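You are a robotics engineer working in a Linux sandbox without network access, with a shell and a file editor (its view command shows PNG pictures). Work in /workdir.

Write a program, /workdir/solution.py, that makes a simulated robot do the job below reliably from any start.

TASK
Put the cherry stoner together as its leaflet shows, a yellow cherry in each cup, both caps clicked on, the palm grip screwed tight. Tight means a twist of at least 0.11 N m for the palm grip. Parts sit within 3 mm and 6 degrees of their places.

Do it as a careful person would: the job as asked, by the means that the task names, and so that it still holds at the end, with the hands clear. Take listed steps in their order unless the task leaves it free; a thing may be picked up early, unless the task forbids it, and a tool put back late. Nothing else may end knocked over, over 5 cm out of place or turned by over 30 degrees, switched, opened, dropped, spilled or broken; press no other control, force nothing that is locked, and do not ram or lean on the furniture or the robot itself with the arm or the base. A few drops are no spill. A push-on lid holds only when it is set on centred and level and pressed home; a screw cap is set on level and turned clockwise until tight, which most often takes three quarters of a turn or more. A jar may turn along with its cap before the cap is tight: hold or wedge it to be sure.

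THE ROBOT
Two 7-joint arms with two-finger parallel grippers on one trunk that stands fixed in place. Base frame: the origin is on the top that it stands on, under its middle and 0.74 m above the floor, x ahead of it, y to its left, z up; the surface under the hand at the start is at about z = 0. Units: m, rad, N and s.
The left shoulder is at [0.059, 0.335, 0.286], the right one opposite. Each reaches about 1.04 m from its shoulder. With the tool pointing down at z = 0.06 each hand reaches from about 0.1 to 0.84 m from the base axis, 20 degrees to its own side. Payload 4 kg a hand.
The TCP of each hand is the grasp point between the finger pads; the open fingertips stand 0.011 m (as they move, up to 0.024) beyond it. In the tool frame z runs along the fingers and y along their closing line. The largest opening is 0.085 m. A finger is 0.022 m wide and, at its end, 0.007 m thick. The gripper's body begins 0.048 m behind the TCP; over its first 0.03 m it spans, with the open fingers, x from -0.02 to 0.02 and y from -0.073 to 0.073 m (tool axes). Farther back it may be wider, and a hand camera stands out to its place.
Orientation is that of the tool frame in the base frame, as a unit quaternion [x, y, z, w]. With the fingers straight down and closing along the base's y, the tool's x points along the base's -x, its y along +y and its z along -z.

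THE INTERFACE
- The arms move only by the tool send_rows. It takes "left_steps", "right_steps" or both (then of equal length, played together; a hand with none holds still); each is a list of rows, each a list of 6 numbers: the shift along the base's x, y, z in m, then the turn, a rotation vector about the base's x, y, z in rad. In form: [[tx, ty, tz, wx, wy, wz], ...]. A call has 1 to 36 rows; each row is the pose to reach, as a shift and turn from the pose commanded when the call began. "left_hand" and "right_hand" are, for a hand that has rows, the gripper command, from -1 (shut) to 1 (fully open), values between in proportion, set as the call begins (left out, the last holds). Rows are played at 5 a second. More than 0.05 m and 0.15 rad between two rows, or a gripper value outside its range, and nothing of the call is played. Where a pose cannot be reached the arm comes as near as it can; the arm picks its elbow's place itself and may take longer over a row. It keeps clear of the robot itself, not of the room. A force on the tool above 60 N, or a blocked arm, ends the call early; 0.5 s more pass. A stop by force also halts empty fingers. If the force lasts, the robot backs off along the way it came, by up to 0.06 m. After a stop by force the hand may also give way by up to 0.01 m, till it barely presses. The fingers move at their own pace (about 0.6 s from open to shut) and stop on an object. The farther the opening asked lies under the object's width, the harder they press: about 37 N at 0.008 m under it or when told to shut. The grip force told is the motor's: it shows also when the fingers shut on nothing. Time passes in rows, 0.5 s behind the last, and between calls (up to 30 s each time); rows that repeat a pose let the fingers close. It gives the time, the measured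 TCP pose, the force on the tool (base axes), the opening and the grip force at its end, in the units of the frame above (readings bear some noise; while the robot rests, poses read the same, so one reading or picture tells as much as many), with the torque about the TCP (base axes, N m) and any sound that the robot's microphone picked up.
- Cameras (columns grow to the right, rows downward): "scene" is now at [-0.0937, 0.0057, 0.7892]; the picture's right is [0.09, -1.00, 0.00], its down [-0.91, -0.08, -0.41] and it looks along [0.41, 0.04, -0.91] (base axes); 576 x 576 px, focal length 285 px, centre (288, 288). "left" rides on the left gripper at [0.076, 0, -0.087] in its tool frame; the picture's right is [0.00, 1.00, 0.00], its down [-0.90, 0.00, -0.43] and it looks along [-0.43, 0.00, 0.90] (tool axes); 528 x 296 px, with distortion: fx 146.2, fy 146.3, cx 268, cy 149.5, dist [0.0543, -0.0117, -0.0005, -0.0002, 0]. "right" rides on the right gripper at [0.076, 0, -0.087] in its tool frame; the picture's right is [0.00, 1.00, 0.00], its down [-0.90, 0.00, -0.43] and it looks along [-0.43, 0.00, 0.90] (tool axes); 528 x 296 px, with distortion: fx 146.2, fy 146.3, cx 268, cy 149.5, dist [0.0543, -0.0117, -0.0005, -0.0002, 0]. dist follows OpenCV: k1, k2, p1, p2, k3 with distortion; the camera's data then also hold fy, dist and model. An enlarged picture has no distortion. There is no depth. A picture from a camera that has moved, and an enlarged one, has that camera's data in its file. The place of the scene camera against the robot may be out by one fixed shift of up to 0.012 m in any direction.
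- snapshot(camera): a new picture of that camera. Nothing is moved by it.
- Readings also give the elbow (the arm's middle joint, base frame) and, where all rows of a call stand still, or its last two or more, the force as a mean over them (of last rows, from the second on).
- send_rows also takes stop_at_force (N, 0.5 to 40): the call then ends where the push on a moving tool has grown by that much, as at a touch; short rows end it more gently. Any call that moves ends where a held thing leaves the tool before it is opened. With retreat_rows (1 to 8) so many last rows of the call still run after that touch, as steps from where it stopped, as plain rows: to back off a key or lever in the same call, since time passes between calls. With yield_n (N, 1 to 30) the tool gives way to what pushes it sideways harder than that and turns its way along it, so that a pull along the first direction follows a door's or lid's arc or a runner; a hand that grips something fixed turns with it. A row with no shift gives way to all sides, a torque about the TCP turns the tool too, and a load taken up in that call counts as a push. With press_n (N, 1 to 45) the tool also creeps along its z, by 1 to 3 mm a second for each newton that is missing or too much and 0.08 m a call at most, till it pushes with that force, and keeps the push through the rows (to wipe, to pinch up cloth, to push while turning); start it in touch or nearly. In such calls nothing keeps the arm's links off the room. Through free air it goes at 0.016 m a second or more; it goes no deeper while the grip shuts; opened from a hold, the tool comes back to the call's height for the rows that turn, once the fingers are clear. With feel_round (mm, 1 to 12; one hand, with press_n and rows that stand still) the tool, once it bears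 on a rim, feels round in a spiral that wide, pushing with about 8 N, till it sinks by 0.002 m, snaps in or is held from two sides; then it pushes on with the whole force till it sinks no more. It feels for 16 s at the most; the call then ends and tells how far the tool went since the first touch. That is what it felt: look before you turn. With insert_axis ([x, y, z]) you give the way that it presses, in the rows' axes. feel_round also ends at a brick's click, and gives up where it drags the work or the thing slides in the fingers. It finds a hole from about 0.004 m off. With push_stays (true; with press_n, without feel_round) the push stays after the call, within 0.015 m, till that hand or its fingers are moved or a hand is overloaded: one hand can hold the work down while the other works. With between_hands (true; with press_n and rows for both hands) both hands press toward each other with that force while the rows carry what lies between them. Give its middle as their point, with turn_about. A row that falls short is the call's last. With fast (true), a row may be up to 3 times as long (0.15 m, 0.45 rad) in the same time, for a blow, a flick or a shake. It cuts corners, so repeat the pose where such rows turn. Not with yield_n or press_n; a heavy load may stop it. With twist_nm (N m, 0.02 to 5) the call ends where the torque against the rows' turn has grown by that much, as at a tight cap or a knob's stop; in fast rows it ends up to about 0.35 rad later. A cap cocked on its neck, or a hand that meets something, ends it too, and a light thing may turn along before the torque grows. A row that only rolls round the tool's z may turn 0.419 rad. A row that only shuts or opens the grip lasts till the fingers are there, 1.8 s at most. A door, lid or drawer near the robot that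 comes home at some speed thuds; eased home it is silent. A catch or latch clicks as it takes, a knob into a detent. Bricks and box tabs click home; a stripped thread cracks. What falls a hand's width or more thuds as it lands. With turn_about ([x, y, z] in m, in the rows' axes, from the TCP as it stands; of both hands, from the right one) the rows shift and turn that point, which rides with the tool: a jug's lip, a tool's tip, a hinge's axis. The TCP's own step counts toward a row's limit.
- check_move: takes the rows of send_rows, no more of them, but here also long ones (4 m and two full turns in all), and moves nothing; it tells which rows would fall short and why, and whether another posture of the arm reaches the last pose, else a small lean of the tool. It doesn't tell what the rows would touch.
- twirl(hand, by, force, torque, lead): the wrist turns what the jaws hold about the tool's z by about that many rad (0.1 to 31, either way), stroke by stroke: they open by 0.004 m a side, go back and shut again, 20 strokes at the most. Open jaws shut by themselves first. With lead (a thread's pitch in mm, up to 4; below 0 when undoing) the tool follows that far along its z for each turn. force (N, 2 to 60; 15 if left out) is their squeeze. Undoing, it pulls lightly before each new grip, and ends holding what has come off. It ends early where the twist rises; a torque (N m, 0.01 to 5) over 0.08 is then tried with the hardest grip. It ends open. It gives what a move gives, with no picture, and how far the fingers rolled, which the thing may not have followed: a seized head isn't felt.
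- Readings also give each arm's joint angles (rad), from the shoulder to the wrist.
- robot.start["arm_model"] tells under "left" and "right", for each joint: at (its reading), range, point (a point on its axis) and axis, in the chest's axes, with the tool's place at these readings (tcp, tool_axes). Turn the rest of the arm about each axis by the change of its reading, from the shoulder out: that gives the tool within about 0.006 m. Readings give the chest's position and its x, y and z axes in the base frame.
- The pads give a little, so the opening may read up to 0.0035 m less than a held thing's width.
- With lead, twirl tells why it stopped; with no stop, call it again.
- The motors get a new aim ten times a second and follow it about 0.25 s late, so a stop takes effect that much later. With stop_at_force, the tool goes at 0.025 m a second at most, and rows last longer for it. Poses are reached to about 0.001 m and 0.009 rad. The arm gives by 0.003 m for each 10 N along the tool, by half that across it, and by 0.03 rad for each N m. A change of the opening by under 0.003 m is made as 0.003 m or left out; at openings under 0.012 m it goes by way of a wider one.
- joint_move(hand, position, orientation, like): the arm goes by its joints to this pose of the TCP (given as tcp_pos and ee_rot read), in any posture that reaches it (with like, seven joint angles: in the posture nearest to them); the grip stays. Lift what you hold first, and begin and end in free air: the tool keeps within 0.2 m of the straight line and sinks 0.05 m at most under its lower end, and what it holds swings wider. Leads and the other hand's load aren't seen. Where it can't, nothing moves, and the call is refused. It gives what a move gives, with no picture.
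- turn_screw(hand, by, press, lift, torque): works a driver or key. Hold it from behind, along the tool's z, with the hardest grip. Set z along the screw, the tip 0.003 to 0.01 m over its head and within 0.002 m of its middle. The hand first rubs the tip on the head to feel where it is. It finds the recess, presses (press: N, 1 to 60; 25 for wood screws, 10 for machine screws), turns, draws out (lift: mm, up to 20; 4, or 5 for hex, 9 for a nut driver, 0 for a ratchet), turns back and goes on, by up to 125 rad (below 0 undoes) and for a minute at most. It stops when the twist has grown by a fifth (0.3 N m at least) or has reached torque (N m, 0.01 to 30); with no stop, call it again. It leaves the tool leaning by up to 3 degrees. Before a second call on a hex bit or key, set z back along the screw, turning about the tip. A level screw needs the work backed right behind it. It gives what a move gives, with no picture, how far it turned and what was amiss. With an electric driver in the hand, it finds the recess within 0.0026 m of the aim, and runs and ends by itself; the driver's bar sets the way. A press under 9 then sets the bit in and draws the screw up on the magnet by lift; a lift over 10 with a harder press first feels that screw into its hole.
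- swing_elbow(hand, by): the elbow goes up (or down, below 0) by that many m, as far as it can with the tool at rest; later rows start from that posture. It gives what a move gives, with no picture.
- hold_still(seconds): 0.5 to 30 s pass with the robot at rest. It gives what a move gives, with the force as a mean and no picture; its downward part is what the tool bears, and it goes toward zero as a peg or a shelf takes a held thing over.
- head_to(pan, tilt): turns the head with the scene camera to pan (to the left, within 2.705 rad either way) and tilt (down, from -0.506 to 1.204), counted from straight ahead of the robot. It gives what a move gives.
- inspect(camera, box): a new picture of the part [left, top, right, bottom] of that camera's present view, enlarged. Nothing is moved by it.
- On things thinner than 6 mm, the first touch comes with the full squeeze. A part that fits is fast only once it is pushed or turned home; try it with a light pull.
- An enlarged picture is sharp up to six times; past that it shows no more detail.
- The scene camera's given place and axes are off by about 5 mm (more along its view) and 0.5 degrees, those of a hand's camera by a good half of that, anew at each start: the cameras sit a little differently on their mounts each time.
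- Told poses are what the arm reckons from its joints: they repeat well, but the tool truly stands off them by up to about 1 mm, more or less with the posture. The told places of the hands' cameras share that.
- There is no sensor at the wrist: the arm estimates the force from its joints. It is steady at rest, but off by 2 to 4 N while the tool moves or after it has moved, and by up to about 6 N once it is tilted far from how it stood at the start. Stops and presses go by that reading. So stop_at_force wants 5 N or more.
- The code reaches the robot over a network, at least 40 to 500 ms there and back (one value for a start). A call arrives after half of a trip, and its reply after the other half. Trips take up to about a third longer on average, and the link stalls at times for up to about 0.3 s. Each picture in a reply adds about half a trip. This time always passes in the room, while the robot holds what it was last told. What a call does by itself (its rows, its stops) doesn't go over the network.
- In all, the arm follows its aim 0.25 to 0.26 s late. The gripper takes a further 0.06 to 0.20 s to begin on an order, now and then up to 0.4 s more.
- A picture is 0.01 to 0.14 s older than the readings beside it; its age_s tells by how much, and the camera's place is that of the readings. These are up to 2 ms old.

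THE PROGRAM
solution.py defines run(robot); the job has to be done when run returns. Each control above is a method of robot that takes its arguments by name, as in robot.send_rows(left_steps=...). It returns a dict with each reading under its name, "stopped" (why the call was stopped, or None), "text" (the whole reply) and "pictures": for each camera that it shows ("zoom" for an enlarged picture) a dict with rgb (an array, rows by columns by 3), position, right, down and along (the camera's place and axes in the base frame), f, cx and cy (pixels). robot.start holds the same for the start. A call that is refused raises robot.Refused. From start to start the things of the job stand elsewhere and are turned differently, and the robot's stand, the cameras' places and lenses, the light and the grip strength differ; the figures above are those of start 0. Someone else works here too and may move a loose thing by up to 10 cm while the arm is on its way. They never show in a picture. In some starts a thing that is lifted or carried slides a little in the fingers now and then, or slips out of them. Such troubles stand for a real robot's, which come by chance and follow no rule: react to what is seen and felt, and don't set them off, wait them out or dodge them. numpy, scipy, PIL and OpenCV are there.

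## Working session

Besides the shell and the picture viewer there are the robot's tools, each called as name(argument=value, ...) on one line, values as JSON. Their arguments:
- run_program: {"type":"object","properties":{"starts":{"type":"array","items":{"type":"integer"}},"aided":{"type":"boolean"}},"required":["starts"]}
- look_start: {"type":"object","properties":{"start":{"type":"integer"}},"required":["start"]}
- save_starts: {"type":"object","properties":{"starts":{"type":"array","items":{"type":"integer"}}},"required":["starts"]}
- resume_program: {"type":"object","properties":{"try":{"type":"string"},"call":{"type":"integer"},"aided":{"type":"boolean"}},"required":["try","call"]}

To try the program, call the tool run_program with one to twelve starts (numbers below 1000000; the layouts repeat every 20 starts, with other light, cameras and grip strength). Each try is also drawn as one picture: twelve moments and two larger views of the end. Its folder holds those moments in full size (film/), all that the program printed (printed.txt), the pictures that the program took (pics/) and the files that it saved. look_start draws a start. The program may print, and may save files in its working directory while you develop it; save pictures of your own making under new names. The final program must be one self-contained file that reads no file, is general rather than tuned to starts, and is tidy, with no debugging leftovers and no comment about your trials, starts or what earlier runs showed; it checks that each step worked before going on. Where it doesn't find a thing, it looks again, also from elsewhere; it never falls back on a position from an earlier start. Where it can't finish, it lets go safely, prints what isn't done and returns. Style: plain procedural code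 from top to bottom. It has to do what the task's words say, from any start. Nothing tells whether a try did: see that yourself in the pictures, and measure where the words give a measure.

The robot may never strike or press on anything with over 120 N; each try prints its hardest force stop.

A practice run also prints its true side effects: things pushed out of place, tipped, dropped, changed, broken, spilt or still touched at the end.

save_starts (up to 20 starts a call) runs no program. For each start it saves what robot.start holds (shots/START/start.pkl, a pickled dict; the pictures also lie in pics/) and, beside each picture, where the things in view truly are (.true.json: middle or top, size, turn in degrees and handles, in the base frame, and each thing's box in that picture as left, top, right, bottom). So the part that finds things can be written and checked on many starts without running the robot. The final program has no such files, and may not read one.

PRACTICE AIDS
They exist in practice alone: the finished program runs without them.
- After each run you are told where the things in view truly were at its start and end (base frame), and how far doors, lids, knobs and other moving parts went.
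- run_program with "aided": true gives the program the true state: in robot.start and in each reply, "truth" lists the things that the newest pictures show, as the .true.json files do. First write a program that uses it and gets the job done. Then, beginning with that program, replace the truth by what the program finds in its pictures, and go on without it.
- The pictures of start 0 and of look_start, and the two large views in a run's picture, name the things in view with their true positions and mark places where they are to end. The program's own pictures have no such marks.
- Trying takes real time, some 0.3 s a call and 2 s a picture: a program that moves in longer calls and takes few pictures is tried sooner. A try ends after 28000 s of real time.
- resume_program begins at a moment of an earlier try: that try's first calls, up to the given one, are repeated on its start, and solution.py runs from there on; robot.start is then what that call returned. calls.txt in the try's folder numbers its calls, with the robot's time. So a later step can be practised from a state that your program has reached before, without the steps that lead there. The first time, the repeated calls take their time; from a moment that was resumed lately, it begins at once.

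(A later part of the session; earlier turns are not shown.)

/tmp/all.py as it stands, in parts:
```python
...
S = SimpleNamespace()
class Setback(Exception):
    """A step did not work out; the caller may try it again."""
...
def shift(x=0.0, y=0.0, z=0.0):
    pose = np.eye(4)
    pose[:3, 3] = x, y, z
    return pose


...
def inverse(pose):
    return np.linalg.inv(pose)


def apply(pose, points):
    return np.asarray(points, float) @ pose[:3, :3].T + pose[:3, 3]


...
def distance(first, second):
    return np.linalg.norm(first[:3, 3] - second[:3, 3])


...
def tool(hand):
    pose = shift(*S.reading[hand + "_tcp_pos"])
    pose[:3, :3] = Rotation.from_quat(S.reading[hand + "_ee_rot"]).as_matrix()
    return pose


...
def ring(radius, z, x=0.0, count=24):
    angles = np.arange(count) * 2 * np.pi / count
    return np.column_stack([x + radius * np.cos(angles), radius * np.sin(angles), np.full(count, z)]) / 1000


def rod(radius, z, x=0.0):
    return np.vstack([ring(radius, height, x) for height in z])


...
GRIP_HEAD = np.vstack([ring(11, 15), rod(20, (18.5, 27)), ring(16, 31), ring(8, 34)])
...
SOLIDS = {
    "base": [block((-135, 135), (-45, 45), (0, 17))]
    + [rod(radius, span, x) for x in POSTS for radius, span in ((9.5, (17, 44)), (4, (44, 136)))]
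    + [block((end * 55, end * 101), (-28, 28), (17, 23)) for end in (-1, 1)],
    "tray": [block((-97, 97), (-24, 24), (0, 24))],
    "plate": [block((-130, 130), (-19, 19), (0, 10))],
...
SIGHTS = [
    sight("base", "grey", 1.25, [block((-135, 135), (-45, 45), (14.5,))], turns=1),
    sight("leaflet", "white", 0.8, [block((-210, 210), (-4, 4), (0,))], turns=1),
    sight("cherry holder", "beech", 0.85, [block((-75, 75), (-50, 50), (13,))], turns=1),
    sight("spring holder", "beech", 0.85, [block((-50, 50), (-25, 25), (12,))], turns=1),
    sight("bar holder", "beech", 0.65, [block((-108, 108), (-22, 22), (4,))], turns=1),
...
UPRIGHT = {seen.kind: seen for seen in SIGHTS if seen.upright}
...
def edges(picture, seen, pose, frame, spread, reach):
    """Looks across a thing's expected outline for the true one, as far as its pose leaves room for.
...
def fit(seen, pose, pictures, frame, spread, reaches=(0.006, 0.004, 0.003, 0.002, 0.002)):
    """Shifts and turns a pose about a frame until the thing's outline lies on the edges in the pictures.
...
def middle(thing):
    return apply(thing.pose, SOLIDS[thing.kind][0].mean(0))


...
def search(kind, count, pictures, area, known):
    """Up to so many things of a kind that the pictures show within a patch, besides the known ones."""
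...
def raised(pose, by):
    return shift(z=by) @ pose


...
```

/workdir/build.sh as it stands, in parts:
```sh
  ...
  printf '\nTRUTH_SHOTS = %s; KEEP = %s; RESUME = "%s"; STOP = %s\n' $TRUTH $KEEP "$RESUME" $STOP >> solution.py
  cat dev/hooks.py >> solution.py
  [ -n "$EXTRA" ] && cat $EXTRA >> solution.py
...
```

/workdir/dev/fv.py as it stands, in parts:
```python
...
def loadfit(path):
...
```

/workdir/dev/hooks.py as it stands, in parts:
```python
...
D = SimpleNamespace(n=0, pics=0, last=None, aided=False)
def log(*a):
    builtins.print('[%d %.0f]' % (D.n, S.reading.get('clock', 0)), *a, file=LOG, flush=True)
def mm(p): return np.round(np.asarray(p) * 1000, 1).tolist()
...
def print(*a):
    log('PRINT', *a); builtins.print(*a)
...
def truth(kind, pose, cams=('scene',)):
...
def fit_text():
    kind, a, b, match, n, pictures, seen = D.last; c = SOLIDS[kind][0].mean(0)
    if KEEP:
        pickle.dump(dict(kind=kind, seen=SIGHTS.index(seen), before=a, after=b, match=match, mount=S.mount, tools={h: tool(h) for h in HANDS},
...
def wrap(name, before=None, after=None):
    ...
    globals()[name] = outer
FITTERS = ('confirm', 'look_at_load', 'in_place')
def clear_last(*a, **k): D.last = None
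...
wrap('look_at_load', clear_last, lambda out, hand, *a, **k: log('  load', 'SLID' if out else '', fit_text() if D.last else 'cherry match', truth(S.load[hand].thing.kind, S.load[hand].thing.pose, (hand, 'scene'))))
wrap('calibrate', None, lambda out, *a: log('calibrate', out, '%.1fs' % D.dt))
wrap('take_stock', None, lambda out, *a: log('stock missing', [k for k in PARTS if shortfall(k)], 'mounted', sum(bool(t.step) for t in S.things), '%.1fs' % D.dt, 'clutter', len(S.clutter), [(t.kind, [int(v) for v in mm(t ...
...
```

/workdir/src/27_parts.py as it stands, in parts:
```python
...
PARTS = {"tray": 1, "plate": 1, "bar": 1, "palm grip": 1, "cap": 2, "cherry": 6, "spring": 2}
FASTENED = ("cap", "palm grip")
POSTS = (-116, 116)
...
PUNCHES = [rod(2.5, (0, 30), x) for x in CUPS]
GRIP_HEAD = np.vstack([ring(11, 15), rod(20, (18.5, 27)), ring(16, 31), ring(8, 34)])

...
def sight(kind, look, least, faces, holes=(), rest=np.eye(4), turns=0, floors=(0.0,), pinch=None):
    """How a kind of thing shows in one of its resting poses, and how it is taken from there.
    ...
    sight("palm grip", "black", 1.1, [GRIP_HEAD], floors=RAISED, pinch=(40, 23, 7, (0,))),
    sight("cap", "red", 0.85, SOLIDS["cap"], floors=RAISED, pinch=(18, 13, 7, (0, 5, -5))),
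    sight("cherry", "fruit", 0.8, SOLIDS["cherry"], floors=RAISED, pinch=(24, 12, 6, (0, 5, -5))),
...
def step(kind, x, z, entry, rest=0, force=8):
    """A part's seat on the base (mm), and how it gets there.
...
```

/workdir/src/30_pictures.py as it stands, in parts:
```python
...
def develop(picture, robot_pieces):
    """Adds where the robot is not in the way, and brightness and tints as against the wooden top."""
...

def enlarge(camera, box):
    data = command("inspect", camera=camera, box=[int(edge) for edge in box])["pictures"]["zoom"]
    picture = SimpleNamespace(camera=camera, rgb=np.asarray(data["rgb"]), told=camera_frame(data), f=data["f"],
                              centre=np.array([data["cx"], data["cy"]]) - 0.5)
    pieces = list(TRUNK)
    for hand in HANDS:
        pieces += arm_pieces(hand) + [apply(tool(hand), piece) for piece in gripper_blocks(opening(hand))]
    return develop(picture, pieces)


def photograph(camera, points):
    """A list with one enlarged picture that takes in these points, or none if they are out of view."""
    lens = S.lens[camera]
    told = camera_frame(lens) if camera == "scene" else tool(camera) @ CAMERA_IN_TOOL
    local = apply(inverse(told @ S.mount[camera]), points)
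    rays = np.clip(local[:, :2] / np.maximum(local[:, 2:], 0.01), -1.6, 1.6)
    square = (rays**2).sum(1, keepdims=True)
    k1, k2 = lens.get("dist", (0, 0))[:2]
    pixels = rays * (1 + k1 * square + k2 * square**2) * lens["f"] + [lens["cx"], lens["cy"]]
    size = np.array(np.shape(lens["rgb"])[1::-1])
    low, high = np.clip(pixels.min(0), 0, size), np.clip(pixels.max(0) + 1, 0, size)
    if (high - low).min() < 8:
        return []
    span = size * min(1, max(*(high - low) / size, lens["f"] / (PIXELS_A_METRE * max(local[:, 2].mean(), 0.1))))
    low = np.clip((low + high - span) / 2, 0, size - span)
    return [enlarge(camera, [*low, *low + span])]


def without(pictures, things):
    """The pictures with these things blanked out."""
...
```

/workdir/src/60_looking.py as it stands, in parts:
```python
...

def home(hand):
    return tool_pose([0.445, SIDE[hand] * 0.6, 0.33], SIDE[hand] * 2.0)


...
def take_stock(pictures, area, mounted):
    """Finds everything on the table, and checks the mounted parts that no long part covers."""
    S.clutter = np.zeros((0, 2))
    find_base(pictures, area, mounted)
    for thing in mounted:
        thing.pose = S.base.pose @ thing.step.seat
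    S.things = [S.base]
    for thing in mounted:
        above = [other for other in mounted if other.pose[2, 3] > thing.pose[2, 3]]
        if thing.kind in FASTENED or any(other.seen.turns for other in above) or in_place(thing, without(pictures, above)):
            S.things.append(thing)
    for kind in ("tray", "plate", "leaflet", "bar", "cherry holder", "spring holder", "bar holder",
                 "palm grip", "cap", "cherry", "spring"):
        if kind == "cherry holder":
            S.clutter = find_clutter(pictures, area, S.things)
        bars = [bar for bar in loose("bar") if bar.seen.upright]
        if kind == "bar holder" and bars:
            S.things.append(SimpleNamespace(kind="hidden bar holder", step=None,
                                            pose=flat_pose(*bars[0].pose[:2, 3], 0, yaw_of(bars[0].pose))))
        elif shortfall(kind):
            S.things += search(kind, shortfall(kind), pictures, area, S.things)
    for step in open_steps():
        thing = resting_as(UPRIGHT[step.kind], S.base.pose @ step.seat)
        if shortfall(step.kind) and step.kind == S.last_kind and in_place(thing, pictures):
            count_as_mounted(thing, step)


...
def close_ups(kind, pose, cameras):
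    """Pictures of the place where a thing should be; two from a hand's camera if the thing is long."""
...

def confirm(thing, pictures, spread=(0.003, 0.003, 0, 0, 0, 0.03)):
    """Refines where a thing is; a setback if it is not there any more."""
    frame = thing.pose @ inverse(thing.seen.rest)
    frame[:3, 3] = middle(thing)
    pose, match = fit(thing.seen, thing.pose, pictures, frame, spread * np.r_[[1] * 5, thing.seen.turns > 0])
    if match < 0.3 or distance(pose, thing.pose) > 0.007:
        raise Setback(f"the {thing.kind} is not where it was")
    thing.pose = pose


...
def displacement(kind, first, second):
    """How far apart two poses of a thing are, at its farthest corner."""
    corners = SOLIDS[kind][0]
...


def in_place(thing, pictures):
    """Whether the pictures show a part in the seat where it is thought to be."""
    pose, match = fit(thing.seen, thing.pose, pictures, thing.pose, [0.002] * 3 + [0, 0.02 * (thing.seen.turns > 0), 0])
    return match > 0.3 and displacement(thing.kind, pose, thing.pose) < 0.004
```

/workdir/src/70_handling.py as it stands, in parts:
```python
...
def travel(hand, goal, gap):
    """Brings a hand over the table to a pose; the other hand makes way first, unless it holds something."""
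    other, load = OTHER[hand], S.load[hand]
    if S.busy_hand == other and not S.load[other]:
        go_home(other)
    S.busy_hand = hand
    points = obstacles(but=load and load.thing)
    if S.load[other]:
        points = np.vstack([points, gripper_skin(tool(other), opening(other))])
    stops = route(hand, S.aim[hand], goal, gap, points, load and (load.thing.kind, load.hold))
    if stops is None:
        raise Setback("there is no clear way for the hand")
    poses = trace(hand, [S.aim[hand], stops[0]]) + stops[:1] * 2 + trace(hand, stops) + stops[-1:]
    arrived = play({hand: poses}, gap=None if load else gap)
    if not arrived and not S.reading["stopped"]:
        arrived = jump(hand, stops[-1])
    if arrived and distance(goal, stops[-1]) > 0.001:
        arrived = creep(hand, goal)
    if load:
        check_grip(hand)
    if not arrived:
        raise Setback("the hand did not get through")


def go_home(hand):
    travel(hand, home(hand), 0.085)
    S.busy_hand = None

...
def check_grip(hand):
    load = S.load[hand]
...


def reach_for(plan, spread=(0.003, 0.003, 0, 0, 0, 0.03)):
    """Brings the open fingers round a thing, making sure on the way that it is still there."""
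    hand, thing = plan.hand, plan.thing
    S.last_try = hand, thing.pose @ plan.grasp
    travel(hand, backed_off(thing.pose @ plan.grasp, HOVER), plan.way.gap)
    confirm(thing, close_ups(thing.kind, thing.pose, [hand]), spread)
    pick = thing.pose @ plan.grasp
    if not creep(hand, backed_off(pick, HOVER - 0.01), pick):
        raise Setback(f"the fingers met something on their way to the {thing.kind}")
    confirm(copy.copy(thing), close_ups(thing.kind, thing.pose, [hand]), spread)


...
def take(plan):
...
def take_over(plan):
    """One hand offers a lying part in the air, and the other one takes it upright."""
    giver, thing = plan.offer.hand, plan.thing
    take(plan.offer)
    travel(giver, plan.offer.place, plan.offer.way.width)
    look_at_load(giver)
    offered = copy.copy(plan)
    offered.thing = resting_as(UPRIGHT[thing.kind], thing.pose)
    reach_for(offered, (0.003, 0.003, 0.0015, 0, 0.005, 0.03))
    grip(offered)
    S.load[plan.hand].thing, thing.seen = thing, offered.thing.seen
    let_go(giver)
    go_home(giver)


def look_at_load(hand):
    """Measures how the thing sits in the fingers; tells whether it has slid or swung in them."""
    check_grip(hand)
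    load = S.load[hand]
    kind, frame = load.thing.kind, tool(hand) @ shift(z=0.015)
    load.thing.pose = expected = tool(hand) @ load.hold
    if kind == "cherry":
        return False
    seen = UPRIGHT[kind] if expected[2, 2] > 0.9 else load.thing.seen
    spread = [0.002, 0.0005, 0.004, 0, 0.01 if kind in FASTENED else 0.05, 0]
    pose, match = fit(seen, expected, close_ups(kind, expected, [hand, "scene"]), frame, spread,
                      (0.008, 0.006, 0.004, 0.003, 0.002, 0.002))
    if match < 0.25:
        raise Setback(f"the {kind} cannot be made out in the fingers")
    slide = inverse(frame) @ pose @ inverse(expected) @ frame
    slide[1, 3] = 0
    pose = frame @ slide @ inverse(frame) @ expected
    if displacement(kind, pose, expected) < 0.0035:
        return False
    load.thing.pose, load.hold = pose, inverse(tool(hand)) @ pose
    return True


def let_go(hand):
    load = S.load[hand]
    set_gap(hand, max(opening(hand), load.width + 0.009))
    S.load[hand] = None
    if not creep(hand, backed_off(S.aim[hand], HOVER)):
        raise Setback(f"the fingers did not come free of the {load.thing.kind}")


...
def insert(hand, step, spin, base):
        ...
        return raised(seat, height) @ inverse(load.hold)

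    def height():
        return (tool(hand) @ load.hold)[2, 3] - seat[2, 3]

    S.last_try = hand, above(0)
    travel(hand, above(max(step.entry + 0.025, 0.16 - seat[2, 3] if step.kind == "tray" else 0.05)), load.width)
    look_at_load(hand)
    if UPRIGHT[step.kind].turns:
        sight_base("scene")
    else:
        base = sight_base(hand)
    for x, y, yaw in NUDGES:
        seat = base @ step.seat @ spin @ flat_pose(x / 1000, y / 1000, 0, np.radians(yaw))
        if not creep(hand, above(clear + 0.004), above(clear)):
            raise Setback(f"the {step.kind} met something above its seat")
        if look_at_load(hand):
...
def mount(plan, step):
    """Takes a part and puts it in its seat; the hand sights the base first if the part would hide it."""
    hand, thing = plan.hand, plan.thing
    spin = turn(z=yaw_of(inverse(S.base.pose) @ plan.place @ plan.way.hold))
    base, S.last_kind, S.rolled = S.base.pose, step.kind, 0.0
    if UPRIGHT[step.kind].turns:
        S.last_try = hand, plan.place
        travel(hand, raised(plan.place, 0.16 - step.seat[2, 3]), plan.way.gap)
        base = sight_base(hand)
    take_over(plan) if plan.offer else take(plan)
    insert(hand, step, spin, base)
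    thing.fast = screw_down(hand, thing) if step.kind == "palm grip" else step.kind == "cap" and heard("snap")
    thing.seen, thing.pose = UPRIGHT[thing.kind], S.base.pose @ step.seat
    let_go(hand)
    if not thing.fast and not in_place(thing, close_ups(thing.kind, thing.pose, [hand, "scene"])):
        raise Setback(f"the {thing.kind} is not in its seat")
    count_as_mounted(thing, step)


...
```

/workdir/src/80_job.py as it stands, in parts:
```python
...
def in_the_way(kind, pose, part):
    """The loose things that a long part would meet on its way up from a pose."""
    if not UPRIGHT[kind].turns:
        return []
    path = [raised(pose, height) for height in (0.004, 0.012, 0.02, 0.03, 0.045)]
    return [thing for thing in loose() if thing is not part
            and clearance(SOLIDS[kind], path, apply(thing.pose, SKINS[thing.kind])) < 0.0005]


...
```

View /tmp/a.png

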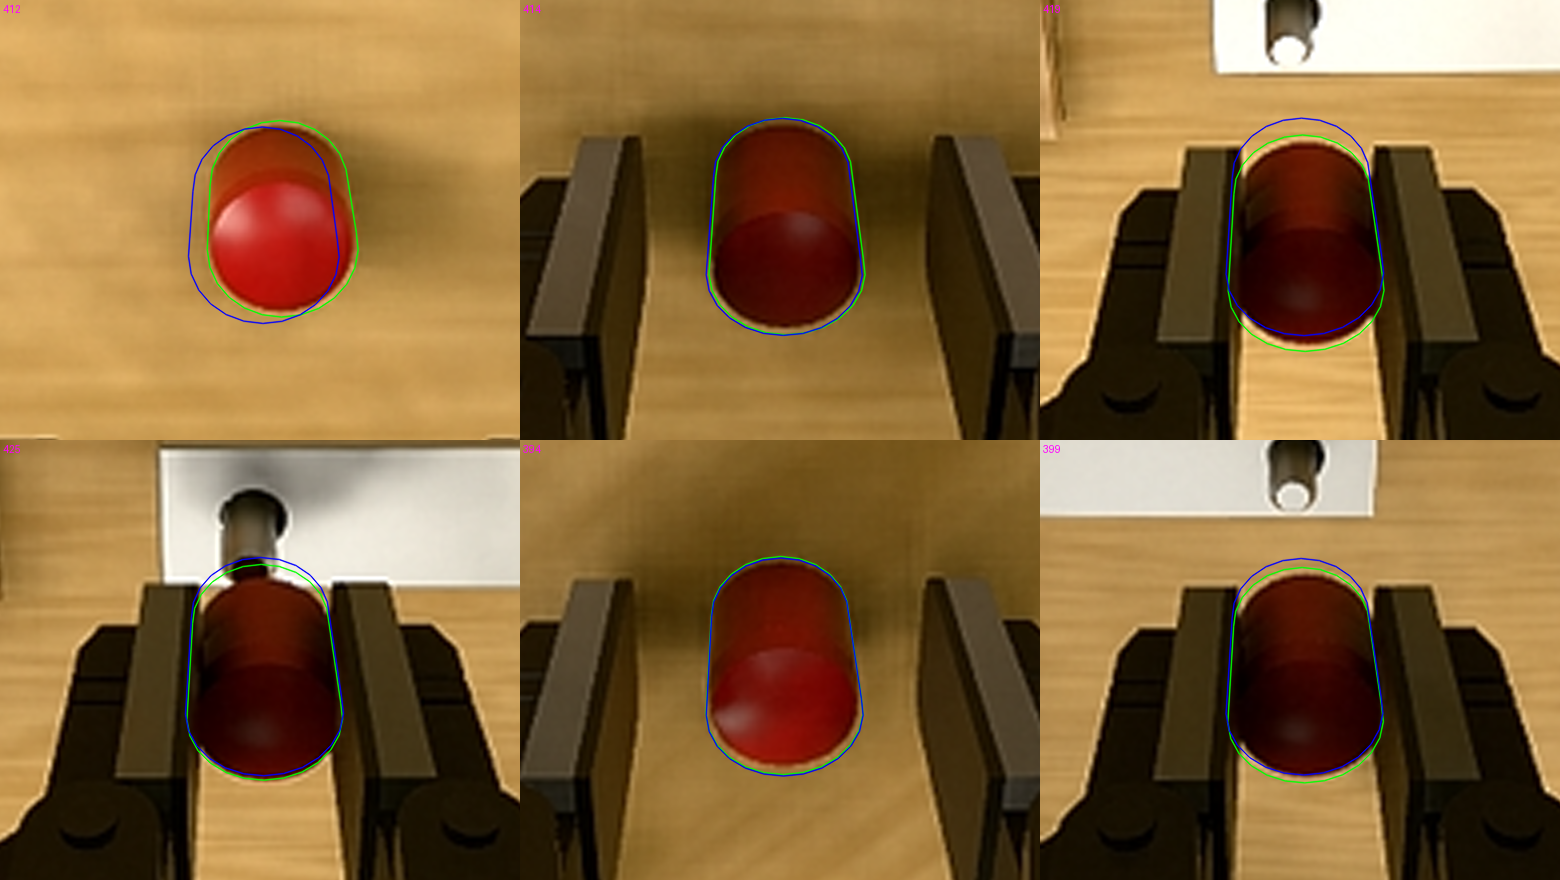

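```bash
cd /workdir && cat > /tmp/t.py <<'E'
__name__='x'
exec(open('/workdir/dev/fv.py').read())
CAP=np.vstack([rod(9,(0,17)),ring(5,19.3),ring(1,20)])
for s in SIGHTS:
    if s.kind=='cap': s.faces=[CAP]
for run in sorted(glob.glob('runs/019_*')):
    L=open(run+'/log.txt').read().split('\n')
    for i,l in enumerate(L):
        m=re.match(r'\[(\d+) \d+\]  plan (cap|palm grip|cherry|spring) (\w+) cost \S+ (\(.*?\))',l)
        if not m or m.group(2) in('cherry',): continue
        kind,hand=m.group(2,3); conf=[];loads=[];last=None;closed=None
        for q in L[i+1:]:
            if 'WORK' in q or 'PRINT' in q or ' plan ' in q: break
            n=re.match(r'\[(\d+)',q)
            if not n: continue
            n=int(n.group(1))
            if 'confirm '+kind in q: conf.append(n)
            if ' load ' in q: loads.append((n,re.search(r'TRUE-belief (\[.*?\])',q)))
        if len(conf)<2 or not loads: continue
        def rel(n,hold=None):
            for k in (n,n-1,n-2):
                if os.path.exists(run+'/fit%04d.pkl'%k): break
            d=loadfit(run+'/fit%04d.pkl'%k); T=d['tools'][hand]; seen=SIGHTS[d['seen']]
            pose=d['before'] if hold is None else T@hold
            pose,mt=fit(seen,pose,d['pictures'][:1],T,[0.003,0.002,0,0,0,0],(0.005,0.003,0.002,0.002))
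            return inverse(T)@pose,mt
        h,mt=rel(conf[1]); 
        out=[rel(n,h) for n,_ in loads[:2]]
        c=SOLIDS[kind][0].mean(0)
        print(run[-2:],kind[:4],hand[0],m.group(4),'pick',mm(apply(h,c))[:2],'%.2f'%mt,'inhand',[(mm(apply(o,c))[:2],round(float(k),2)) for o,k in out],[t and t.group(1) for _,t in loads[:1]])
E
python3 /tmp/t.py
```

```text
41 spri r (0, -12, 0) pick [5.4, 1.0] 0.79 inhand [([3.2, 0.8], 0.74), ([3.3, 0.5], 0.73)] ['[-0.6, 0.3, -0.2]']
41 spri l (15, 35, 0) pick [8.9, -0.1] 0.35 inhand [([7.9, 0.0], 0.37), ([8.9, -0.1], 0.0)] ['[0.8, -0.1, -0.1]']
41 cap l (0, 0, 0) pick [-2.1, 0.5] 0.64 inhand [([-1.7, -0.9], 0.64), ([-2.0, -0.3], 0.65)] ['[-1.6, 0.6, -0.5]']
41 cap l (0, -24, 0) pick [1.3, -0.3] 0.66 inhand [([-1.5, -0.6], 0.62), ([-1.0, -0.9], 0.64)] ['[-0.3, 0.2, 0.4]']
41 palm l (0, 0, 0) pick [-0.4, 0.2] 0.84 inhand [([0.2, -0.8], 0.82), ([0.8, -0.8], 0.81)] ['[1.2, -0.3, 0.2]']
42 spri l (0, 0, 0) pick [-0.1, -0.5] 0.83 inhand [([2.2, 0.4], 0.66), ([2.4, 0.6], 0.64)] ['[2.0, 0.6, -0.7]']
42 spri l (0, 12, 0) pick [-3.4, -0.1] 0.79 inhand [([-2.7, 1.1], 0.39), ([-3.7, 0.1], 0.37)] ['[-0.6, -0.4, 0.3]']
43 spri r (0, 0, 0) pick [-0.1, -0.1] 0.81 inhand [([0.9, 0.3], 0.72), ([1.3, 0.2], 0.72)] ['[0.9, 0.5, -0.0]']
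43 spri r (0, 0, 0) pick [1.4, -0.4] 0.81 inhand [([0.9, 0.3], 0.72), ([1.6, 0.0], 0.73)] ['[0.1, -0.1, 0.3]']
43 cap r (0, 0, 0) pick [-0.5, -0.8] 0.72 inhand [([-0.3, -0.1], 0.64), ([-0.5, -0.0], 0.64)] ['[-0.3, 0.1, -0.2]']
43 cap l (0, 0, 0) pick [-0.9, -0.4] 0.64 inhand [([-1.8, 1.4], 0.62), ([-1.2, 1.3], 0.64)] ['[-2.2, -0.0, -0.5]']
43 palm l (0, 0, 0) pick [-1.7, -0.7] 0.81 inhand [([-0.7, 1.3], 0.81), ([0.0, 1.1], 0.81)] ['[0.8, -0.4, -0.5]']
44 spri r (0, 0, 0) pick [-0.3, -0.3] 0.70 inhand [([-0.0, 1.3], 0.7), ([1.0, 1.4], 0.63)] ['[-0.1, 0.4, -1.6]']
44 spri l (0, 0, 0) pick [-0.4, 0.3] 0.66 inhand [([-0.5, 1.3], 0.65), ([0.0, 1.2], 0.65)] ['[0.9, -0.1, -0.1]']
44 cap l (0, 0, 0) pick [-1.1, 0.1] 0.64 inhand [([-2.7, 0.6], 0.64), ([-2.6, 0.8], 0.57)] ['[-0.6, -0.7, 0.3]']
44 cap l (0, 0, 0) pick [-1.5, 0.2] 0.67 inhand [([-4.3, 0.7], 0.64), ([-3.7, 0.4], 0.55)] ['[-1.2, -0.7, 0.7]']
44 palm r (0, 0, 0) pick [-0.9, -0.7] 0.75 inhand [([-1.5, 1.4], 0.82), ([-1.0, 0.8], 0.81)] ['[-0.3, 0.1, -0.3]']
45 spri l (0, 0, 0) pick [0.8, -0.7] 0.73 inhand [([1.5, -0.7], 0.74), ([1.4, -0.7], 0.7)] ['[0.4, 0.2, -0.7]']
45 spri l (0, -12, 0) pick [2.6, 0.4] 0.82 inhand [([2.8, -0.5], 0.77), ([3.0, -0.7], 0.66)] ['[-0.1, -0.6, 0.1]']
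45 cap r (0, 0, 0) pick [-1.0, -0.6] 0.66 inhand [([-1.4, -0.1], 0.65), ([-1.8, -0.5], 0.64)] ['[-1.0, 0.1, 0.1]']
45 cap l (0, 12, 0) pick [-0.8, -0.6] 0.68 inhand [([1.7, -0.3], 0.64), ([1.0, -0.7], 0.67)] ['[0.7, -0.2, 0.1]']
50 spri r (0, 0, 0) pick [-0.6, 0.5] 0.74 inhand [([-1.4, -0.0], 0.68), ([-1.1, -0.1], 0.61)] ['[-0.6, 0.2, -0.2]']
50 spri l (0, 0, 0) pick [0.6, 0.4] 0.59 inhand [([-0.4, 0.3], 0.55), ([-0.1, -0.1], 0.59)] ['[-2.0, -0.5, -0.1]']
50 cap r (0, 0, 0) pick [-0.5, -0.2] 0.66 inhand [([-0.4, -0.1], 0.64), ([-0.5, -0.5], 0.64)] ['[0.7, -0.8, 0.3]']
50 cap r (0, 12, 0) pick [-0.4, 0.5] 0.64 inhand [([-0.4, -0.7], 0.54), ([-0.6, -0.5], 0.58)] ['[0.2, -0.3, 0.1]']
50 palm l (0, 0, 0) pick [0.4, -0.3] 0.84 inhand [([2.4, -0.6], 0.82), ([2.4, -0.8], 0.83)] ['[1.4, -0.2, -0.3]']
56 spri r (0, 0, 0) pick [-1.2, -0.3] 0.71 inhand [([-0.7, -0.1], 0.71), ([-0.6, 0.1], 0.61)] ['[-0.3, -0.3, -0.3]']
56 spri r (0, 0, 0) pick [0.2, 0.1] 0.83 inhand [([-0.2, -0.6], 0.54), ([2.0, -0.7], 0.54)] ['[-0.4, 0.4, 0.5]']
56 cap r (0, 0, 0) pick [-2.0, 0.6] 0.62 inhand [([-1.9, -0.0], 0.64), ([-2.0, 0.6], 0.59)] ['[-1.7, 0.2, -0.8]']
56 cap l (0, 0, 0) pick [-1.6, -0.2] 0.61 inhand [([-1.8, -0.5], 0.64), ([-2.1, -1.1], 0.64)] ['[-0.9, -0.3, -0.0]']
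56 palm r (0, 0, 0) pick [-0.7, 0.4] 0.80 inhand [([0.1, 0.1], 0.83), ([-0.3, 0.3], 0.82)] ['[1.5, 0.3, -0.5]']
58 spri l (0, 0, 0) pick [-1.1, 1.0] 0.62 inhand [([-0.8, -0.3], 0.67), ([-0.5, 0.4], 0.67)] ['[-1.8, 0.6, -0.6]']
58 spri r (0, 0, 0) pick [0.3, 0.1] 0.68 inhand [([1.5, 0.1], 0.74), ([1.3, -0.3], 0.73)] ['[1.6, -0.6, -0.3]']
58 cap r (0, -12, 0) pick [-2.6, -0.2] 0.67 inhand [([-1.7, -0.7], 0.65), ([-2.1, -0.9], 0.64)] ['[1.5, 0.6, 2.8]']
58 cap r (0, 0, 0) pick [-1.4, 0.2] 0.59 inhand [([-1.3, -0.3], 0.64), ([-1.3, -0.6], 0.64)] ['[-1.1, -0.5, -0.4]']
58 palm r (0, 0, 0) pick [-0.3, -0.6] 0.75 inhand [([0.7, -0.3], 0.73), ([0.5, -0.5], 0.8)] ['[1.4, -0.0, 0.1]']
```

```bash
cd /workdir && cat > /tmp/t.py <<'E'
__name__='x'
exec(open('/workdir/dev/fv.py').read())
recs={'cap':[], 'palm grip':[]}
for run in sorted(glob.glob('runs/019_*')):
    for l in open(run+'/log.txt'):
        m=re.match(r'\[(\d+) \d+\]   confirm (cap|palm grip) match 0.[6-9]',l)
        if m:
            d=loadfit(run+'/fit%04d.pkl'%int(m.group(1))); recs[m.group(2)].append((d,S.mount))
def score(kind,faces):
    seen=copy.copy(UPRIGHT[kind]); seen.faces=faces; rms=[];dil=[];dx=[]
    for d,mt in recs[kind]:
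        S.mount=mt; p=d['pictures'][0]; sp=[0.003,0.003,0,0,0,0]
        pose,m=fit(seen,d['after'],[p],d['after'],sp,(0.003,0.002,0.002))
        e=edges(p,seen,pose,pose,np.array(sp),0.002); e=e[e[:,7]>0.3]
        dil.append(np.median(e[:,6])); rms.append(np.mean(np.minimum(np.abs(e[:,6]-dil[-1]),0.0006)))
        T=min(d['tools'].values(),key=lambda T:distance(T,pose)); dx.append((pose[:3,3]-d['after'][:3,3])@T[:3,0])
    return 'dev %.3f dil %.2f dx %.2f'%(1000*np.mean(rms),1000*np.mean(dil),1000*np.mean(dx))
for h in (16,17,18,19,20):
    for r2 in (3,5,7):
        print(h,r2,score('cap',[np.vstack([rod(9,(0,h)),ring(r2,20)])]))
print('palm',score('palm grip',[GRIP_HEAD]))
for a,b in itertools.product((15,16.5,18.5),(25,27,29)):
    print(a,b,score('palm grip',[np.vstack([ring(11, 15), rod(20, (a, b)), ring(16, 31), ring(8, 34)])]))
E
python3 /tmp/t.py
```

```text
16 3 dev 0.274 dil -0.37 dx -1.35
16 5 dev 0.276 dil -0.36 dx -1.36
16 7 dev 0.261 dil -0.48 dx -1.11
17 3 dev 0.229 dil -0.54 dx -1.04
17 5 dev 0.232 dil -0.53 dx -1.06
17 7 dev 0.220 dil -0.56 dx -0.97
18 3 dev 0.201 dil -0.68 dx -0.75
18 5 dev 0.201 dil -0.68 dx -0.75
18 7 dev 0.198 dil -0.68 dx -0.73
19 3 dev 0.188 dil -0.87 dx -0.37
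19 5 dev 0.188 dil -0.87 dx -0.37
19 7 dev 0.188 dil -0.87 dx -0.37
20 3 dev 0.195 dil -1.07 dx 0.01
20 5 dev 0.195 dil -1.07 dx 0.01
20 7 dev 0.195 dil -1.07 dx 0.01
palm dev 0.192 dil 0.30 dx -0.01
15 25 dev 0.257 dil 0.20 dx -1.19
15 27 dev 0.194 dil -0.08 dx -0.74
15 29 dev 0.243 dil -0.56 dx 0.09
16.5 25 dev 0.265 dil 0.34 dx -0.86
16.5 27 dev 0.172 dil 0.08 dx -0.42
16.5 29 dev 0.199 dil -0.41 dx 0.39
18.5 25 dev 0.298 dil 0.53 dx -0.48
18.5 27 dev 0.192 dil 0.30 dx -0.01
18.5 29 dev 0.162 dil -0.18 dx 0.82
```

```bash
cd /workdir && grep -h "in_place" runs/019_*/log.txt | grep -v cherry | cut -c1-130; grep -n -B12 -A3 "in_place False bar" runs/019_start42/log.txt | cut -c1-190; grep -B6 -A8 "held thing" runs/019_start45/log.txt | cut -c1-260
```

```text
[77 89]   in_place True tray match 0.76 moved [2.4, 0.7, 0.0] turned [0.1, -0.0, -0.0] (3 pics to #56)
[125 159]   in_place True plate match 0.73 moved [-0.5, -0.5, -0.7] turned [-0.1, 0.0, -0.0] (3 pics to #78)
[266 390]   in_place True spring match 0.75 moved [-0.5, -0.9, -0.5] turned [-0.0, 0.0, 0.0] (2 pics to #126)
[339 513]   in_place True spring match 0.75 moved [0.2, -0.8, 1.0] turned [-0.0, -0.0, 0.0] (2 pics to #152)
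[373 543]   in_place True bar match 0.61 moved [1.8, -0.2, -0.9] turned [-0.0, 0.0, -0.0] (3 pics to #171)
[78 108]   in_place True tray match 0.77 moved [1.9, 0.7, -0.0] turned [-0.3, 0.0, -0.0] (3 pics to #56)
[139 167]   in_place True tray match 0.88 moved [0.6, 0.4, 0.5] turned [-0.2, 0.0, -0.0] (40 pics to #102)
[173 221]   in_place True plate match 0.78 moved [-0.2, 0.3, -0.5] turned [-0.0, 0.0, -0.0] (3 pics to #121)
[317 497]   in_place True spring match 0.73 moved [0.4, -0.7, -0.4] turned [-0.0, 0.0, 0.0] (2 pics to #169)
[354 541]   in_place True spring match 0.59 moved [-1.0, -0.6, 1.0] turned [-0.0, -0.0, -0.0] (2 pics to #185)
[388 580]   in_place False bar match 0.60 moved [0.2, -1.7, -1.9] turned [1.1, -0.0, -0.0] (3 pics to #204)
[437 616]   in_place False plate match 0.78 moved [-1.1, -0.4, -6.8] turned [-0.2, 0.0, -0.0] (40 pics to #244)
[437 616]   in_place True spring match 0.45 moved [1.2, -1.2, 0.8] turned [0.0, 0.0, -0.0] (40 pics to #244)
[437 616]   in_place True spring match 0.51 moved [0.6, 0.1, 0.7] turned [-0.0, 0.0, -0.0] (40 pics to #244)
[437 616]   in_place True bar match 0.89 moved [-0.5, 0.2, -0.8] turned [0.0, -0.0, -0.0] (40 pics to #244)
[475 660]   in_place False plate match 0.76 moved [-0.1, -1.1, -4.3] turned [-1.9, 0.0, -0.0] (72 pics to #276)
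[475 660]   in_place True spring match 0.47 moved [1.2, -1.1, 0.9] turned [0.0, 0.0, 0.0] (72 pics to #276)
[475 660]   in_place True spring match 0.47 moved [0.5, -0.2, 1.2] turned [-0.0, -0.0, -0.0] (72 pics to #276)
[475 660]   in_place True bar match 0.85 moved [-0.5, -0.1, -0.5] turned [0.1, -0.0, -0.0] (72 pics to #276)
[137 161]   in_place True tray match 0.75 moved [-0.3, -0.5, 2.0] turned [-0.5, -0.0, 0.0] (3 pics to #102)
[185 234]   in_place True plate match 0.81 moved [1.5, -0.1, -0.3] turned [-0.3, -0.0, 0.0] (3 pics to #124)
[320 465]   in_place True spring match 0.75 moved [1.2, 0.5, -0.4] turned [-0.0, 0.0, -0.0] (2 pics to #172)
[347 496]   in_place True spring match 0.80 moved [0.8, 0.1, -0.4] turned [-0.0, 0.0, -0.0] (2 pics to #184)
[381 526]   in_place True bar match 0.63 moved [1.6, -0.7, -1.1] turned [1.0, 0.0, 0.0] (3 pics to #203)
[468 632]   in_place True bar match 0.92 moved [0.7, 0.8, -0.3] turned [-0.1, -0.0, -0.0] (40 pics to #255)
[134 177]   in_place True tray match 0.79 moved [-0.9, 0.7, 2.0] turned [-0.7, -0.0, -0.0] (3 pics to #100)
[169 220]   in_place True plate match 0.77 moved [1.9, -0.2, 0.0] turned [-0.5, -0.0, -0.0] (3 pics to #119)
[310 489]   in_place True spring match 0.76 moved [0.6, -0.7, -0.5] turned [-0.0, 0.0, 0.0] (2 pics to #167)
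[336 529]   in_place True spring match 0.77 moved [-0.3, 0.2, 0.3] turned [-0.0, 0.0, -0.0] (2 pics to #179)
[388 612]   in_place True bar match 0.61 moved [1.9, -1.9, 0.1] turned [0.6, 0.0, -0.0] (3 pics to #205)
[79 141]   in_place True tray match 0.81 moved [1.7, 0.5, 0.6] turned [-0.1, 0.0, -0.0] (3 pics to #56)
[130 249]   in_place True plate match 0.80 moved [0.0, 0.8, 0.8] turned [-0.2, 0.0, -0.0] (3 pics to #78)
[268 564]   in_place True spring match 0.52 moved [0.6, 1.8, -0.2] turned [-0.0, 0.0, -0.0] (2 pics to #126)
[294 607]   in_place True spring match 0.78 moved [0.3, 1.7, -0.1] turned [-0.0, 0.0, -0.0] (2 pics to #138)
[327 652]   in_place True bar match 0.62 moved [1.9, -1.2, -0.5] turned [0.1, -0.0, -0.0] (3 pics to #157)
[429 837]   in_place True bar match 0.95 moved [0.5, -0.6, -0.3] turned [-0.1, 0.0, -0.0] (40 pics to #215)
[429 837]   in_place False palm grip match 0.10 moved [3.2, -1.2, -1.6] turned [0.0, 0.0, -0.0] (40 pics to #215)
[467 886]   in_place True bar match 0.91 moved [-0.0, -0.6, -0.4] turned [-0.0, 0.0, -0.0] (72 pics to #247)
[467 886]   in_place False palm grip match 0.13 moved [-0.4, 0.5, -2.3] turned [0.0, 0.0, 0.0] (72 pics to #247)
[515 946]   in_place True bar match 0.95 moved [0.8, -0.5, -0.3] turned [-0.0, 0.0, -0.0] (40 pics to #287)
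[515 946]   in_place False palm grip match 0.10 moved [3.6, -0.7, -1.8] turned [0.0, 0.0, -0.0] (40 pics to #287)
[553 995]   in_place True bar match 0.91 moved [0.0, -0.6, -0.4] turned [0.0, -0.0, -0.0] (72 pics to #319)
[553 995]   in_place False palm grip match 0.13 moved [-0.5, 0.3, -2.4] turned [-0.0, 0.0, 0.0] (72 pics to #319)
[77 116]   in_place True tray match 0.74 moved [2.0, 0.5, 0.9] turned [-0.4, 0.0, 0.0] (3 pics to #56)
[126 194]   in_place True plate match 0.81 moved [-0.9, -0.3, 0.2] turned [0.0, -0.0, 0.0] (3 pics to #78)
[267 463]   in_place True spring match 0.73 moved [-0.4, 0.1, 0.0] turned [-0.0, 0.0, 0.0] (2 pics to #126)
[293 506]   in_place True spring match 0.71 moved [-0.2, 0.5, -0.2] turned [-0.0, 0.0, -0.0] (2 pics to #138)
[326 540]   in_place True bar match 0.57 moved [0.6, 2.3, -0.1] turned [-1.2, 0.0, 0.0] (3 pics to #157)
[370 612]   in_place True cap match 0.85 moved [-1.1, 0.3, -0.3] turned [-0.0, 0.0, 0.0] (2 pics to #175)
[77 104]   in_place True tray match 0.78 moved [1.8, 0.7, 0.9] turned [-0.0, 0.0, -0.0] (3 pics to #56)
[127 172]   in_place True plate match 0.72 moved [1.4, 0.3, 0.5] turned [0.1, -0.0, 0.0] (3 pics to #81)
[267 425]   in_place True spring match 0.70 moved [-0.3, -0.3, 0.1] turned [0.0, -0.0, 0.0] (2 pics to #129)
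[294 460]   in_place True spring match 0.69 moved [-0.7, -0.4, -0.0] turned [-0.0, 0.0, 0.0] (2 pics to #141)
[343 529]   in_place True bar match 0.68 moved [-0.6, 1.6, 1.1] turned [1.0, -0.0, 0.0] (3 pics to #167)
[77 116]   in_place True tray match 0.78 moved [0.4, 0.8, 1.2] turned [1.1, -0.0, 0.0] (3 pics to #56)
[140 241]   in_place True plate match 0.85 moved [1.6, 0.8, 0.3] turned [0.2, -0.0, 0.0] (3 pics to #81)
[283 529]   in_place True spring match 0.73 moved [-0.0, 0.6, -0.8] turned [0.0, 0.0, 0.0] (2 pics to #129)
[309 573]   in_place True spring match 0.75 moved [1.1, 0.4, -0.0] turned [0.0, 0.0, -0.0] (2 pics to #141)
[361 671]   in_place True bar match 0.64 moved [2.2, 2.5, -0.6] turned [-0.4, 0.0, -0.0] (3 pics to #167)
280-[366 564]    rows right 2 stop=15 -> [452.9, -66.6, 130.4] gap 24.0 F [-1.0, 0.4, -1.6]  
281-[367 566]    rows right 7  -> [356.9, -20.3, 182.3] gap 24.0 F [-1.4, 0.8, -2.2]  
282-[371 566]   load  bar match 0.52 moved [-1.5, -0.2, 2.6] turned [-0.1, 0.0, 0.0] (3 pics to #194) TRUE-belief [1.1, 0.3, 0.8] tilt 1 dyaw 0.0
283-[372 566]   confirm base match 0.91 moved [-3.4, 0.0, -0.0] turned [0.0, -0.0, 0.1] (1 pics to #195)
284-[373 569]    rows right 2 stop=8.0 -> [357.1, -20.2, 166.2] gap 24.0 F [-1.4, 2.0, -0.9]  
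285-[377 569]   load  bar match 0.82 moved [-0.5, -0.4, -0.9] turned [-0.2, -0.0, 0.0] (3 pics to #198) TRUE-belief [-0.1, 0.2, 0.9] tilt 1 dyaw 0.0
286-[377 569]   feel to [357.2, -20.1, 147.1]
287-[378 573]    rows right 13 stop=6.0 -> [357.4, -20.2, 146.6] gap 24.0 F [-0.4, 0.9, -1.3]  
288-[382 573]   load  bar match 0.82 moved [-0.3, -0.2, -0.7] turned [-0.2, -0.0, -0.0] (3 pics to #201) TRUE-belief [-0.4, 0.2, 1.5] tilt 1 dyaw 0.0
289-[383 575]    rows right 1 stop=8 -> [357.5, -20.4, 131.2] gap 24.0 F [0.1, 0.7, -0.9]  
290-[384 576]    rows right 1 hand=-0.22 -> [357.5, -20.5, 131.3] gap 33.1 F [-0.2, 1.0, 1.6]  
291-[385 580]    rows right 2 stop=8.0 -> [357.2, -20.3, 201.1] gap 33.1 F [-1.0, 0.1, 0.9]  
292:[388 580]   in_place False bar match 0.60 moved [0.2, -1.7, -1.9] turned [1.1, -0.0, -0.0] (3 pics to #204)
293-[388 580] PRINT Setback: the bar is not in its seat.
294-[389 586]    rows right 20 hand=1.0 -> [444.6, -600.6, 329.2] gap 85.2 F [-1.1, -0.8, 0.2]  
295-[390 587]    rows left 2 hand=1.0 -> [445.2, 600.0, 329.8] gap 85.2 F [-0.7, 0.0, -0.2]  
[372 761]    rows left 2 stop=8.0 -> [313.0, -254.5, 108.4] gap 58.1 F [-0.4, -0.7, 0.6]  
[373 761]   confirm palm grip match 0.82 moved [2.3, 1.4, 0.0] turned [-0.0, -0.0, 0.0] (1 pics to #174)
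[374 765]    rows left 3 stop=8.0 -> [315.8, -253.8, 38.5] gap 58.1 F [-1.3, -0.3, 3.2]  
[375 765]   confirm palm grip match 0.86 moved [0.6, -0.2, 0.0] turned [-0.0, -0.0, -0.0] (1 pics to #175)
[376 767]    rows left 1 hand=-1.0 -> [315.6, -253.7, 38.2] gap 40.0 F [-1.2, -0.3, 3.2]  
[377 771]    rows left 2 stop=15 -> [315.5, -253.4, 108.8] gap 40.0 F [-1.4, -1.1, -1.8]  
[378 774]    rows left 29  -> [324.6, -202.5, 205.6] gap 0.0 F [-2.7, -2.4, 0.2]  {'stopped': 'stopped in r..: the held thing left the tool; ', 'heard': 'thud', 'stopped in row 11 (left hand)': 'the held thing left the tool; the commanded pose is now the measu
[378 774] PRINT Setback: the palm grip is not properly in the fingers.
[379 776]    rows left 1 hand=0.15 -> [324.7, -202.3, 205.6] gap 48.9 F [-1.6, -2.4, 0.5]  
[380 779]    rows left 2 stop=8.0 -> [324.6, -202.4, 276.1] gap 48.9 F [-0.3, -0.5, -0.4]  
[381 786]    rows left 27 hand=1.0 -> [445.0, 600.7, 330.0] gap 85.3 F [0.9, -0.5, 1.9] sw -0.20 
[382 788]    rows left 2 hand=1.0 -> [445.0, 600.2, 330.0] gap 85.3 F [0.9, -0.5, 1.8] sw -0.20 
[382 788]    rows right 2 hand=1.0 -> [444.7, -599.8, 329.5] gap 85.3 F [-0.2, 0.0, -1.7]  
[383 789]    rows left 2 hand=1.0 -> [445.0, 600.3, 330.0] gap 85.3 F [0.9, -0.5, 1.8] sw -0.21 
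[383 789]    rows right 2 hand=1.0 -> [444.7, -599.8, 329.5] gap 85.3 F [-0.2, 0.0, -1.8]  
```

```bash
cd /workdir && python3 - <<'E'
import re
def sub(f,a,b,n=1):
    s=open(f).read(); assert s.count(a)>=1,(f,a); open(f,'w').write(s.replace(a,b) if n==0 else s.replace(a,b,n))
sub('src/30_pictures.py','''def enlarge(camera, box):
''','''def enlarge(camera, box, depth=np.inf):
    """An enlarged picture; what lies of the robot beyond the depth is mere background."""
''')
sub('src/30_pictures.py','''    return develop(picture, pieces)
''','''    view = inverse(picture.told)
    return develop(picture, [piece for piece in pieces if apply(view, piece)[:, 2].min() < depth])
''')
sub('src/30_pictures.py','return [enlarge(camera, [*low, *low + span])]','return [enlarge(camera, [*low, *low + span], local[:, 2].max())]')
sub('src/27_parts.py','''sight("cap", "red", 0.85, SOLIDS["cap"],''','''sight("cap", "red", 0.85, [rod(8.4, (0.5, 19))],''')
sub('src/27_parts.py','rod(20, (18.5, 27))','rod(20, (17.5, 28))')
sub('src/60_looking.py','''def confirm(thing, pictures, spread=(0.003, 0.003, 0, 0, 0, 0.03)):
    """Refines where a thing is; a setback if it is not there any more."""
    frame = thing.pose @ inverse(thing.seen.rest)
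    frame[:3, 3] = middle(thing)
    pose, match = fit(thing.seen, thing.pose, pictures, frame, spread * np.r_[[1] * 5, thing.seen.turns > 0])
    if match < 0.3 or distance(pose, thing.pose) > 0.007:
        raise Setback(f"the {thing.kind} is not where it was")
    thing.pose = pose
''','''def confirm(thing, pictures, spread=ON_THE_TABLE):
    """Refines where a thing is; a setback if it is not there any more."""
    frame = thing.pose @ inverse(thing.seen.rest)
    frame[:3, 3] = middle(thing)
    pose, match = fit(thing.seen, thing.pose, pictures, frame, spread * np.r_[[1] * 5, thing.seen.turns > 0])
    if match < 0.3 or distance(pose, thing.pose) > 0.007:
        raise Setback(f"the {thing.kind} is not where it was")
    thing.pose = raised(pose, thing.pose[2, 3] - pose[2, 3]) if spread is ON_THE_TABLE else pose
''')
sub('src/60_looking.py','''

def home(hand):''','''
# How far a thing may be off, along and about its axes.
ON_THE_TABLE = (0.003, 0.003, 0.0012, 0, 0, 0.03)
IN_THE_AIR = (0.003, 0.003, 0.0015, 0, 0.005, 0.03)


def home(hand):''')
sub('src/60_looking.py','''    pose, match = fit(thing.seen, thing.pose, pictures, thing.pose, [0.002] * 3 + [0, 0.02 * (thing.seen.turns > 0), 0])
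    return match > 0.3 and displacement(thing.kind, pose, thing.pose) < 0.004''','''    pose, match = fit(thing.seen, thing.pose, pictures, thing.pose, [0.0015] * 3 + [0] * 3)
    return match > 0.3 and distance(pose, thing.pose) < 0.0045''')
sub('src/60_looking.py','''        if thing.kind in FASTENED or any(other.seen.turns for other in above) or in_place(thing, without(pictures, above)):
            S.things.append(thing)''','''        covered = above and (thing.seen.turns or any(other.seen.turns for other in above))
        if thing.kind in FASTENED or covered or in_place(thing, without(pictures, above)):
            S.things.append(thing)''')
sub('src/70_handling.py','def reach_for(plan, spread=(0.003, 0.003, 0, 0, 0, 0.03)):','def reach_for(plan, spread=ON_THE_TABLE):')
sub('src/70_handling.py','reach_for(offered, (0.003, 0.003, 0.0015, 0, 0.005, 0.03))','reach_for(offered, IN_THE_AIR)')
sub('src/70_handling.py','''    try:
        check_grip(hand)
    except Setback:
        let_go(hand)
        raise
''','''    try:
        check_grip(hand)
        if thing.kind not in LONG:
            S.load[hand].hold = measure_hold(hand, [hand], [0.002, 0.001, 0.0005, 0, 0, 0], (0.005, 0.003, 0.002, 0.002))
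    except Setback:
        let_go(hand)
        raise
''')
s=open('src/70_handling.py').read()
a=s.index('def look_at_load'); b=s.index('def let_go')
s=s[:a]+'''def measure_hold(hand, cameras, spread, reaches):
    """The held thing's pose in the tool frame, as the cameras show it."""
    load = S.load[hand]
    kind, expected = load.thing.kind, tool(hand) @ load.hold
    seen = UPRIGHT[kind] if expected[2, 2] > 0.9 else load.thing.seen
    pose, match = fit(seen, expected, close_ups(kind, expected, cameras), tool(hand) @ shift(z=0.015), spread, reaches)
    if match < 0.25:
        raise Setback(f"the {kind} cannot be made out in the fingers")
    return inverse(tool(hand)) @ pose


def look_at_load(hand):
    """Tells whether the held thing has slid or swung in the fingers, and if so notes how it sits now."""
    check_grip(hand)
    load = S.load[hand]
    kind, hold = load.thing.kind, load.hold
    if kind != "cherry":
        spread = [0.002 if kind in LONG else 0.0007, 0.0005, 0.004, 0, 0.01 if kind in FASTENED else 0.05, 0]
        hold = measure_hold(hand, [hand, "scene"], spread, (0.008, 0.006, 0.004, 0.003, 0.002, 0.002))
        hold[1, 3] = load.hold[1, 3]
    slid = displacement(kind, hold, load.hold) > 0.0035
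    if slid:
        load.hold = hold
    load.thing.pose = tool(hand) @ load.hold
    return slid


'''+s[b:]
s=s.replace('if UPRIGHT[step.kind].turns:','if step.kind in LONG:')
s=s.replace('    take_over(plan) if plan.offer else take(plan)\n','    if plan.offer:\n        take_over(plan)\n    else:\n        take(plan)\n')
open('src/70_handling.py','w').write(s)
sub('src/27_parts.py','FASTENED = (','LONG = ("tray", "plate", "bar")\nFASTENED = (')
sub('src/80_job.py','if not UPRIGHT[kind].turns:','if kind not in LONG:')
sub('src/60_looking.py','covered = above and (thing.seen.turns or any(other.seen.turns for other in above))','covered = above and any(other.kind in LONG for other in above + [thing])')
sub('dev/hooks.py',"FITTERS = ('confirm', 'look_at_load', 'in_place')","FITTERS = ('confirm', 'look_at_load', 'in_place', 'grip')")
sub('dev/hooks.py',"wrap('calibrate'","wrap('grip', clear_last, lambda out, plan: D.last and log('  grip', fit_text()))\nwrap('calibrate'")
E
python3 - <<'E'
import json
T=json.load(open('/workdir/dev/truth.json'))
for k,v in T.items():
    bar=[t for t in v if t['name']=='punch bar']; h=[t for t in v if t['name']=='punch bar holder']
    print(k,[(t['centre'],t['yaw'],t.get('tilt')) for t in bar],[(t['centre'],t['yaw']) for t in h])
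E
```

```text
0 [([0.486, -0.016, 0.037], 84.0, 0)] [([0.49, 0.015, 0.023], -96.0)]
1 [([0.415, 0.011, 0.037], -82.0, 0)] [([0.415, 0.011, 0.023], -82.0)]
2 [([0.453, -0.066, 0.037], -90.0, 0)] [([0.453, -0.066, 0.023], -90.0)]
3 [([0.507, -0.05, 0.037], -92.0, 0)] []
4 [([0.132, 0.083, 0.012], 104.0, 90)] [([0.473, -0.02, 0.023], -90.0)]
5 [([0.448, 0.058, 0.037], -93.0, 0)] [([0.448, 0.058, 0.023], -93.0)]
6 [([0.478, 0.133, 0.037], -83.0, 0)] [([0.478, 0.133, 0.023], -83.0)]
7 [([0.497, 0.011, 0.037], -94.0, 0)] []
8 [([0.448, -0.019, 0.037], -88.0, 0)] [([0.448, -0.019, 0.023], -88.0)]
9 [([0.456, 0.137, 0.037], -87.0, 0)] [([0.456, 0.137, 0.023], -87.0)]
10 [([0.485, 0.141, 0.037], -101.0, 0)] [([0.485, 0.141, 0.023], -101.0)]
11 [([0.485, -0.013, 0.037], -92.0, 0)] []
12 [([0.467, -0.008, 0.037], -85.0, 0)] [([0.467, -0.008, 0.023], -85.0)]
13 [([0.401, 0.003, 0.037], -90.0, 0)] [([0.401, 0.003, 0.023], -90.0)]
14 [([0.473, -0.02, 0.037], -90.0, 0)] [([0.473, -0.02, 0.023], -90.0)]
15 [([0.442, 0.047, 0.037], -95.0, 0)] [([0.442, 0.047, 0.023], -95.0)]
16 [([0.165, -0.047, 0.017], 90.0, 85)] [([0.473, -0.02, 0.023], -90.0)]
17 [([0.458, 0.015, 0.037], -81.0, 0)] []
18 [([0.095, -0.114, 0.012], 87.0, 90)] [([0.373, -0.02, 0.023], -90.0)]
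19 [([0.246, 0.04, 0.022], -72.0, 90)] []
```

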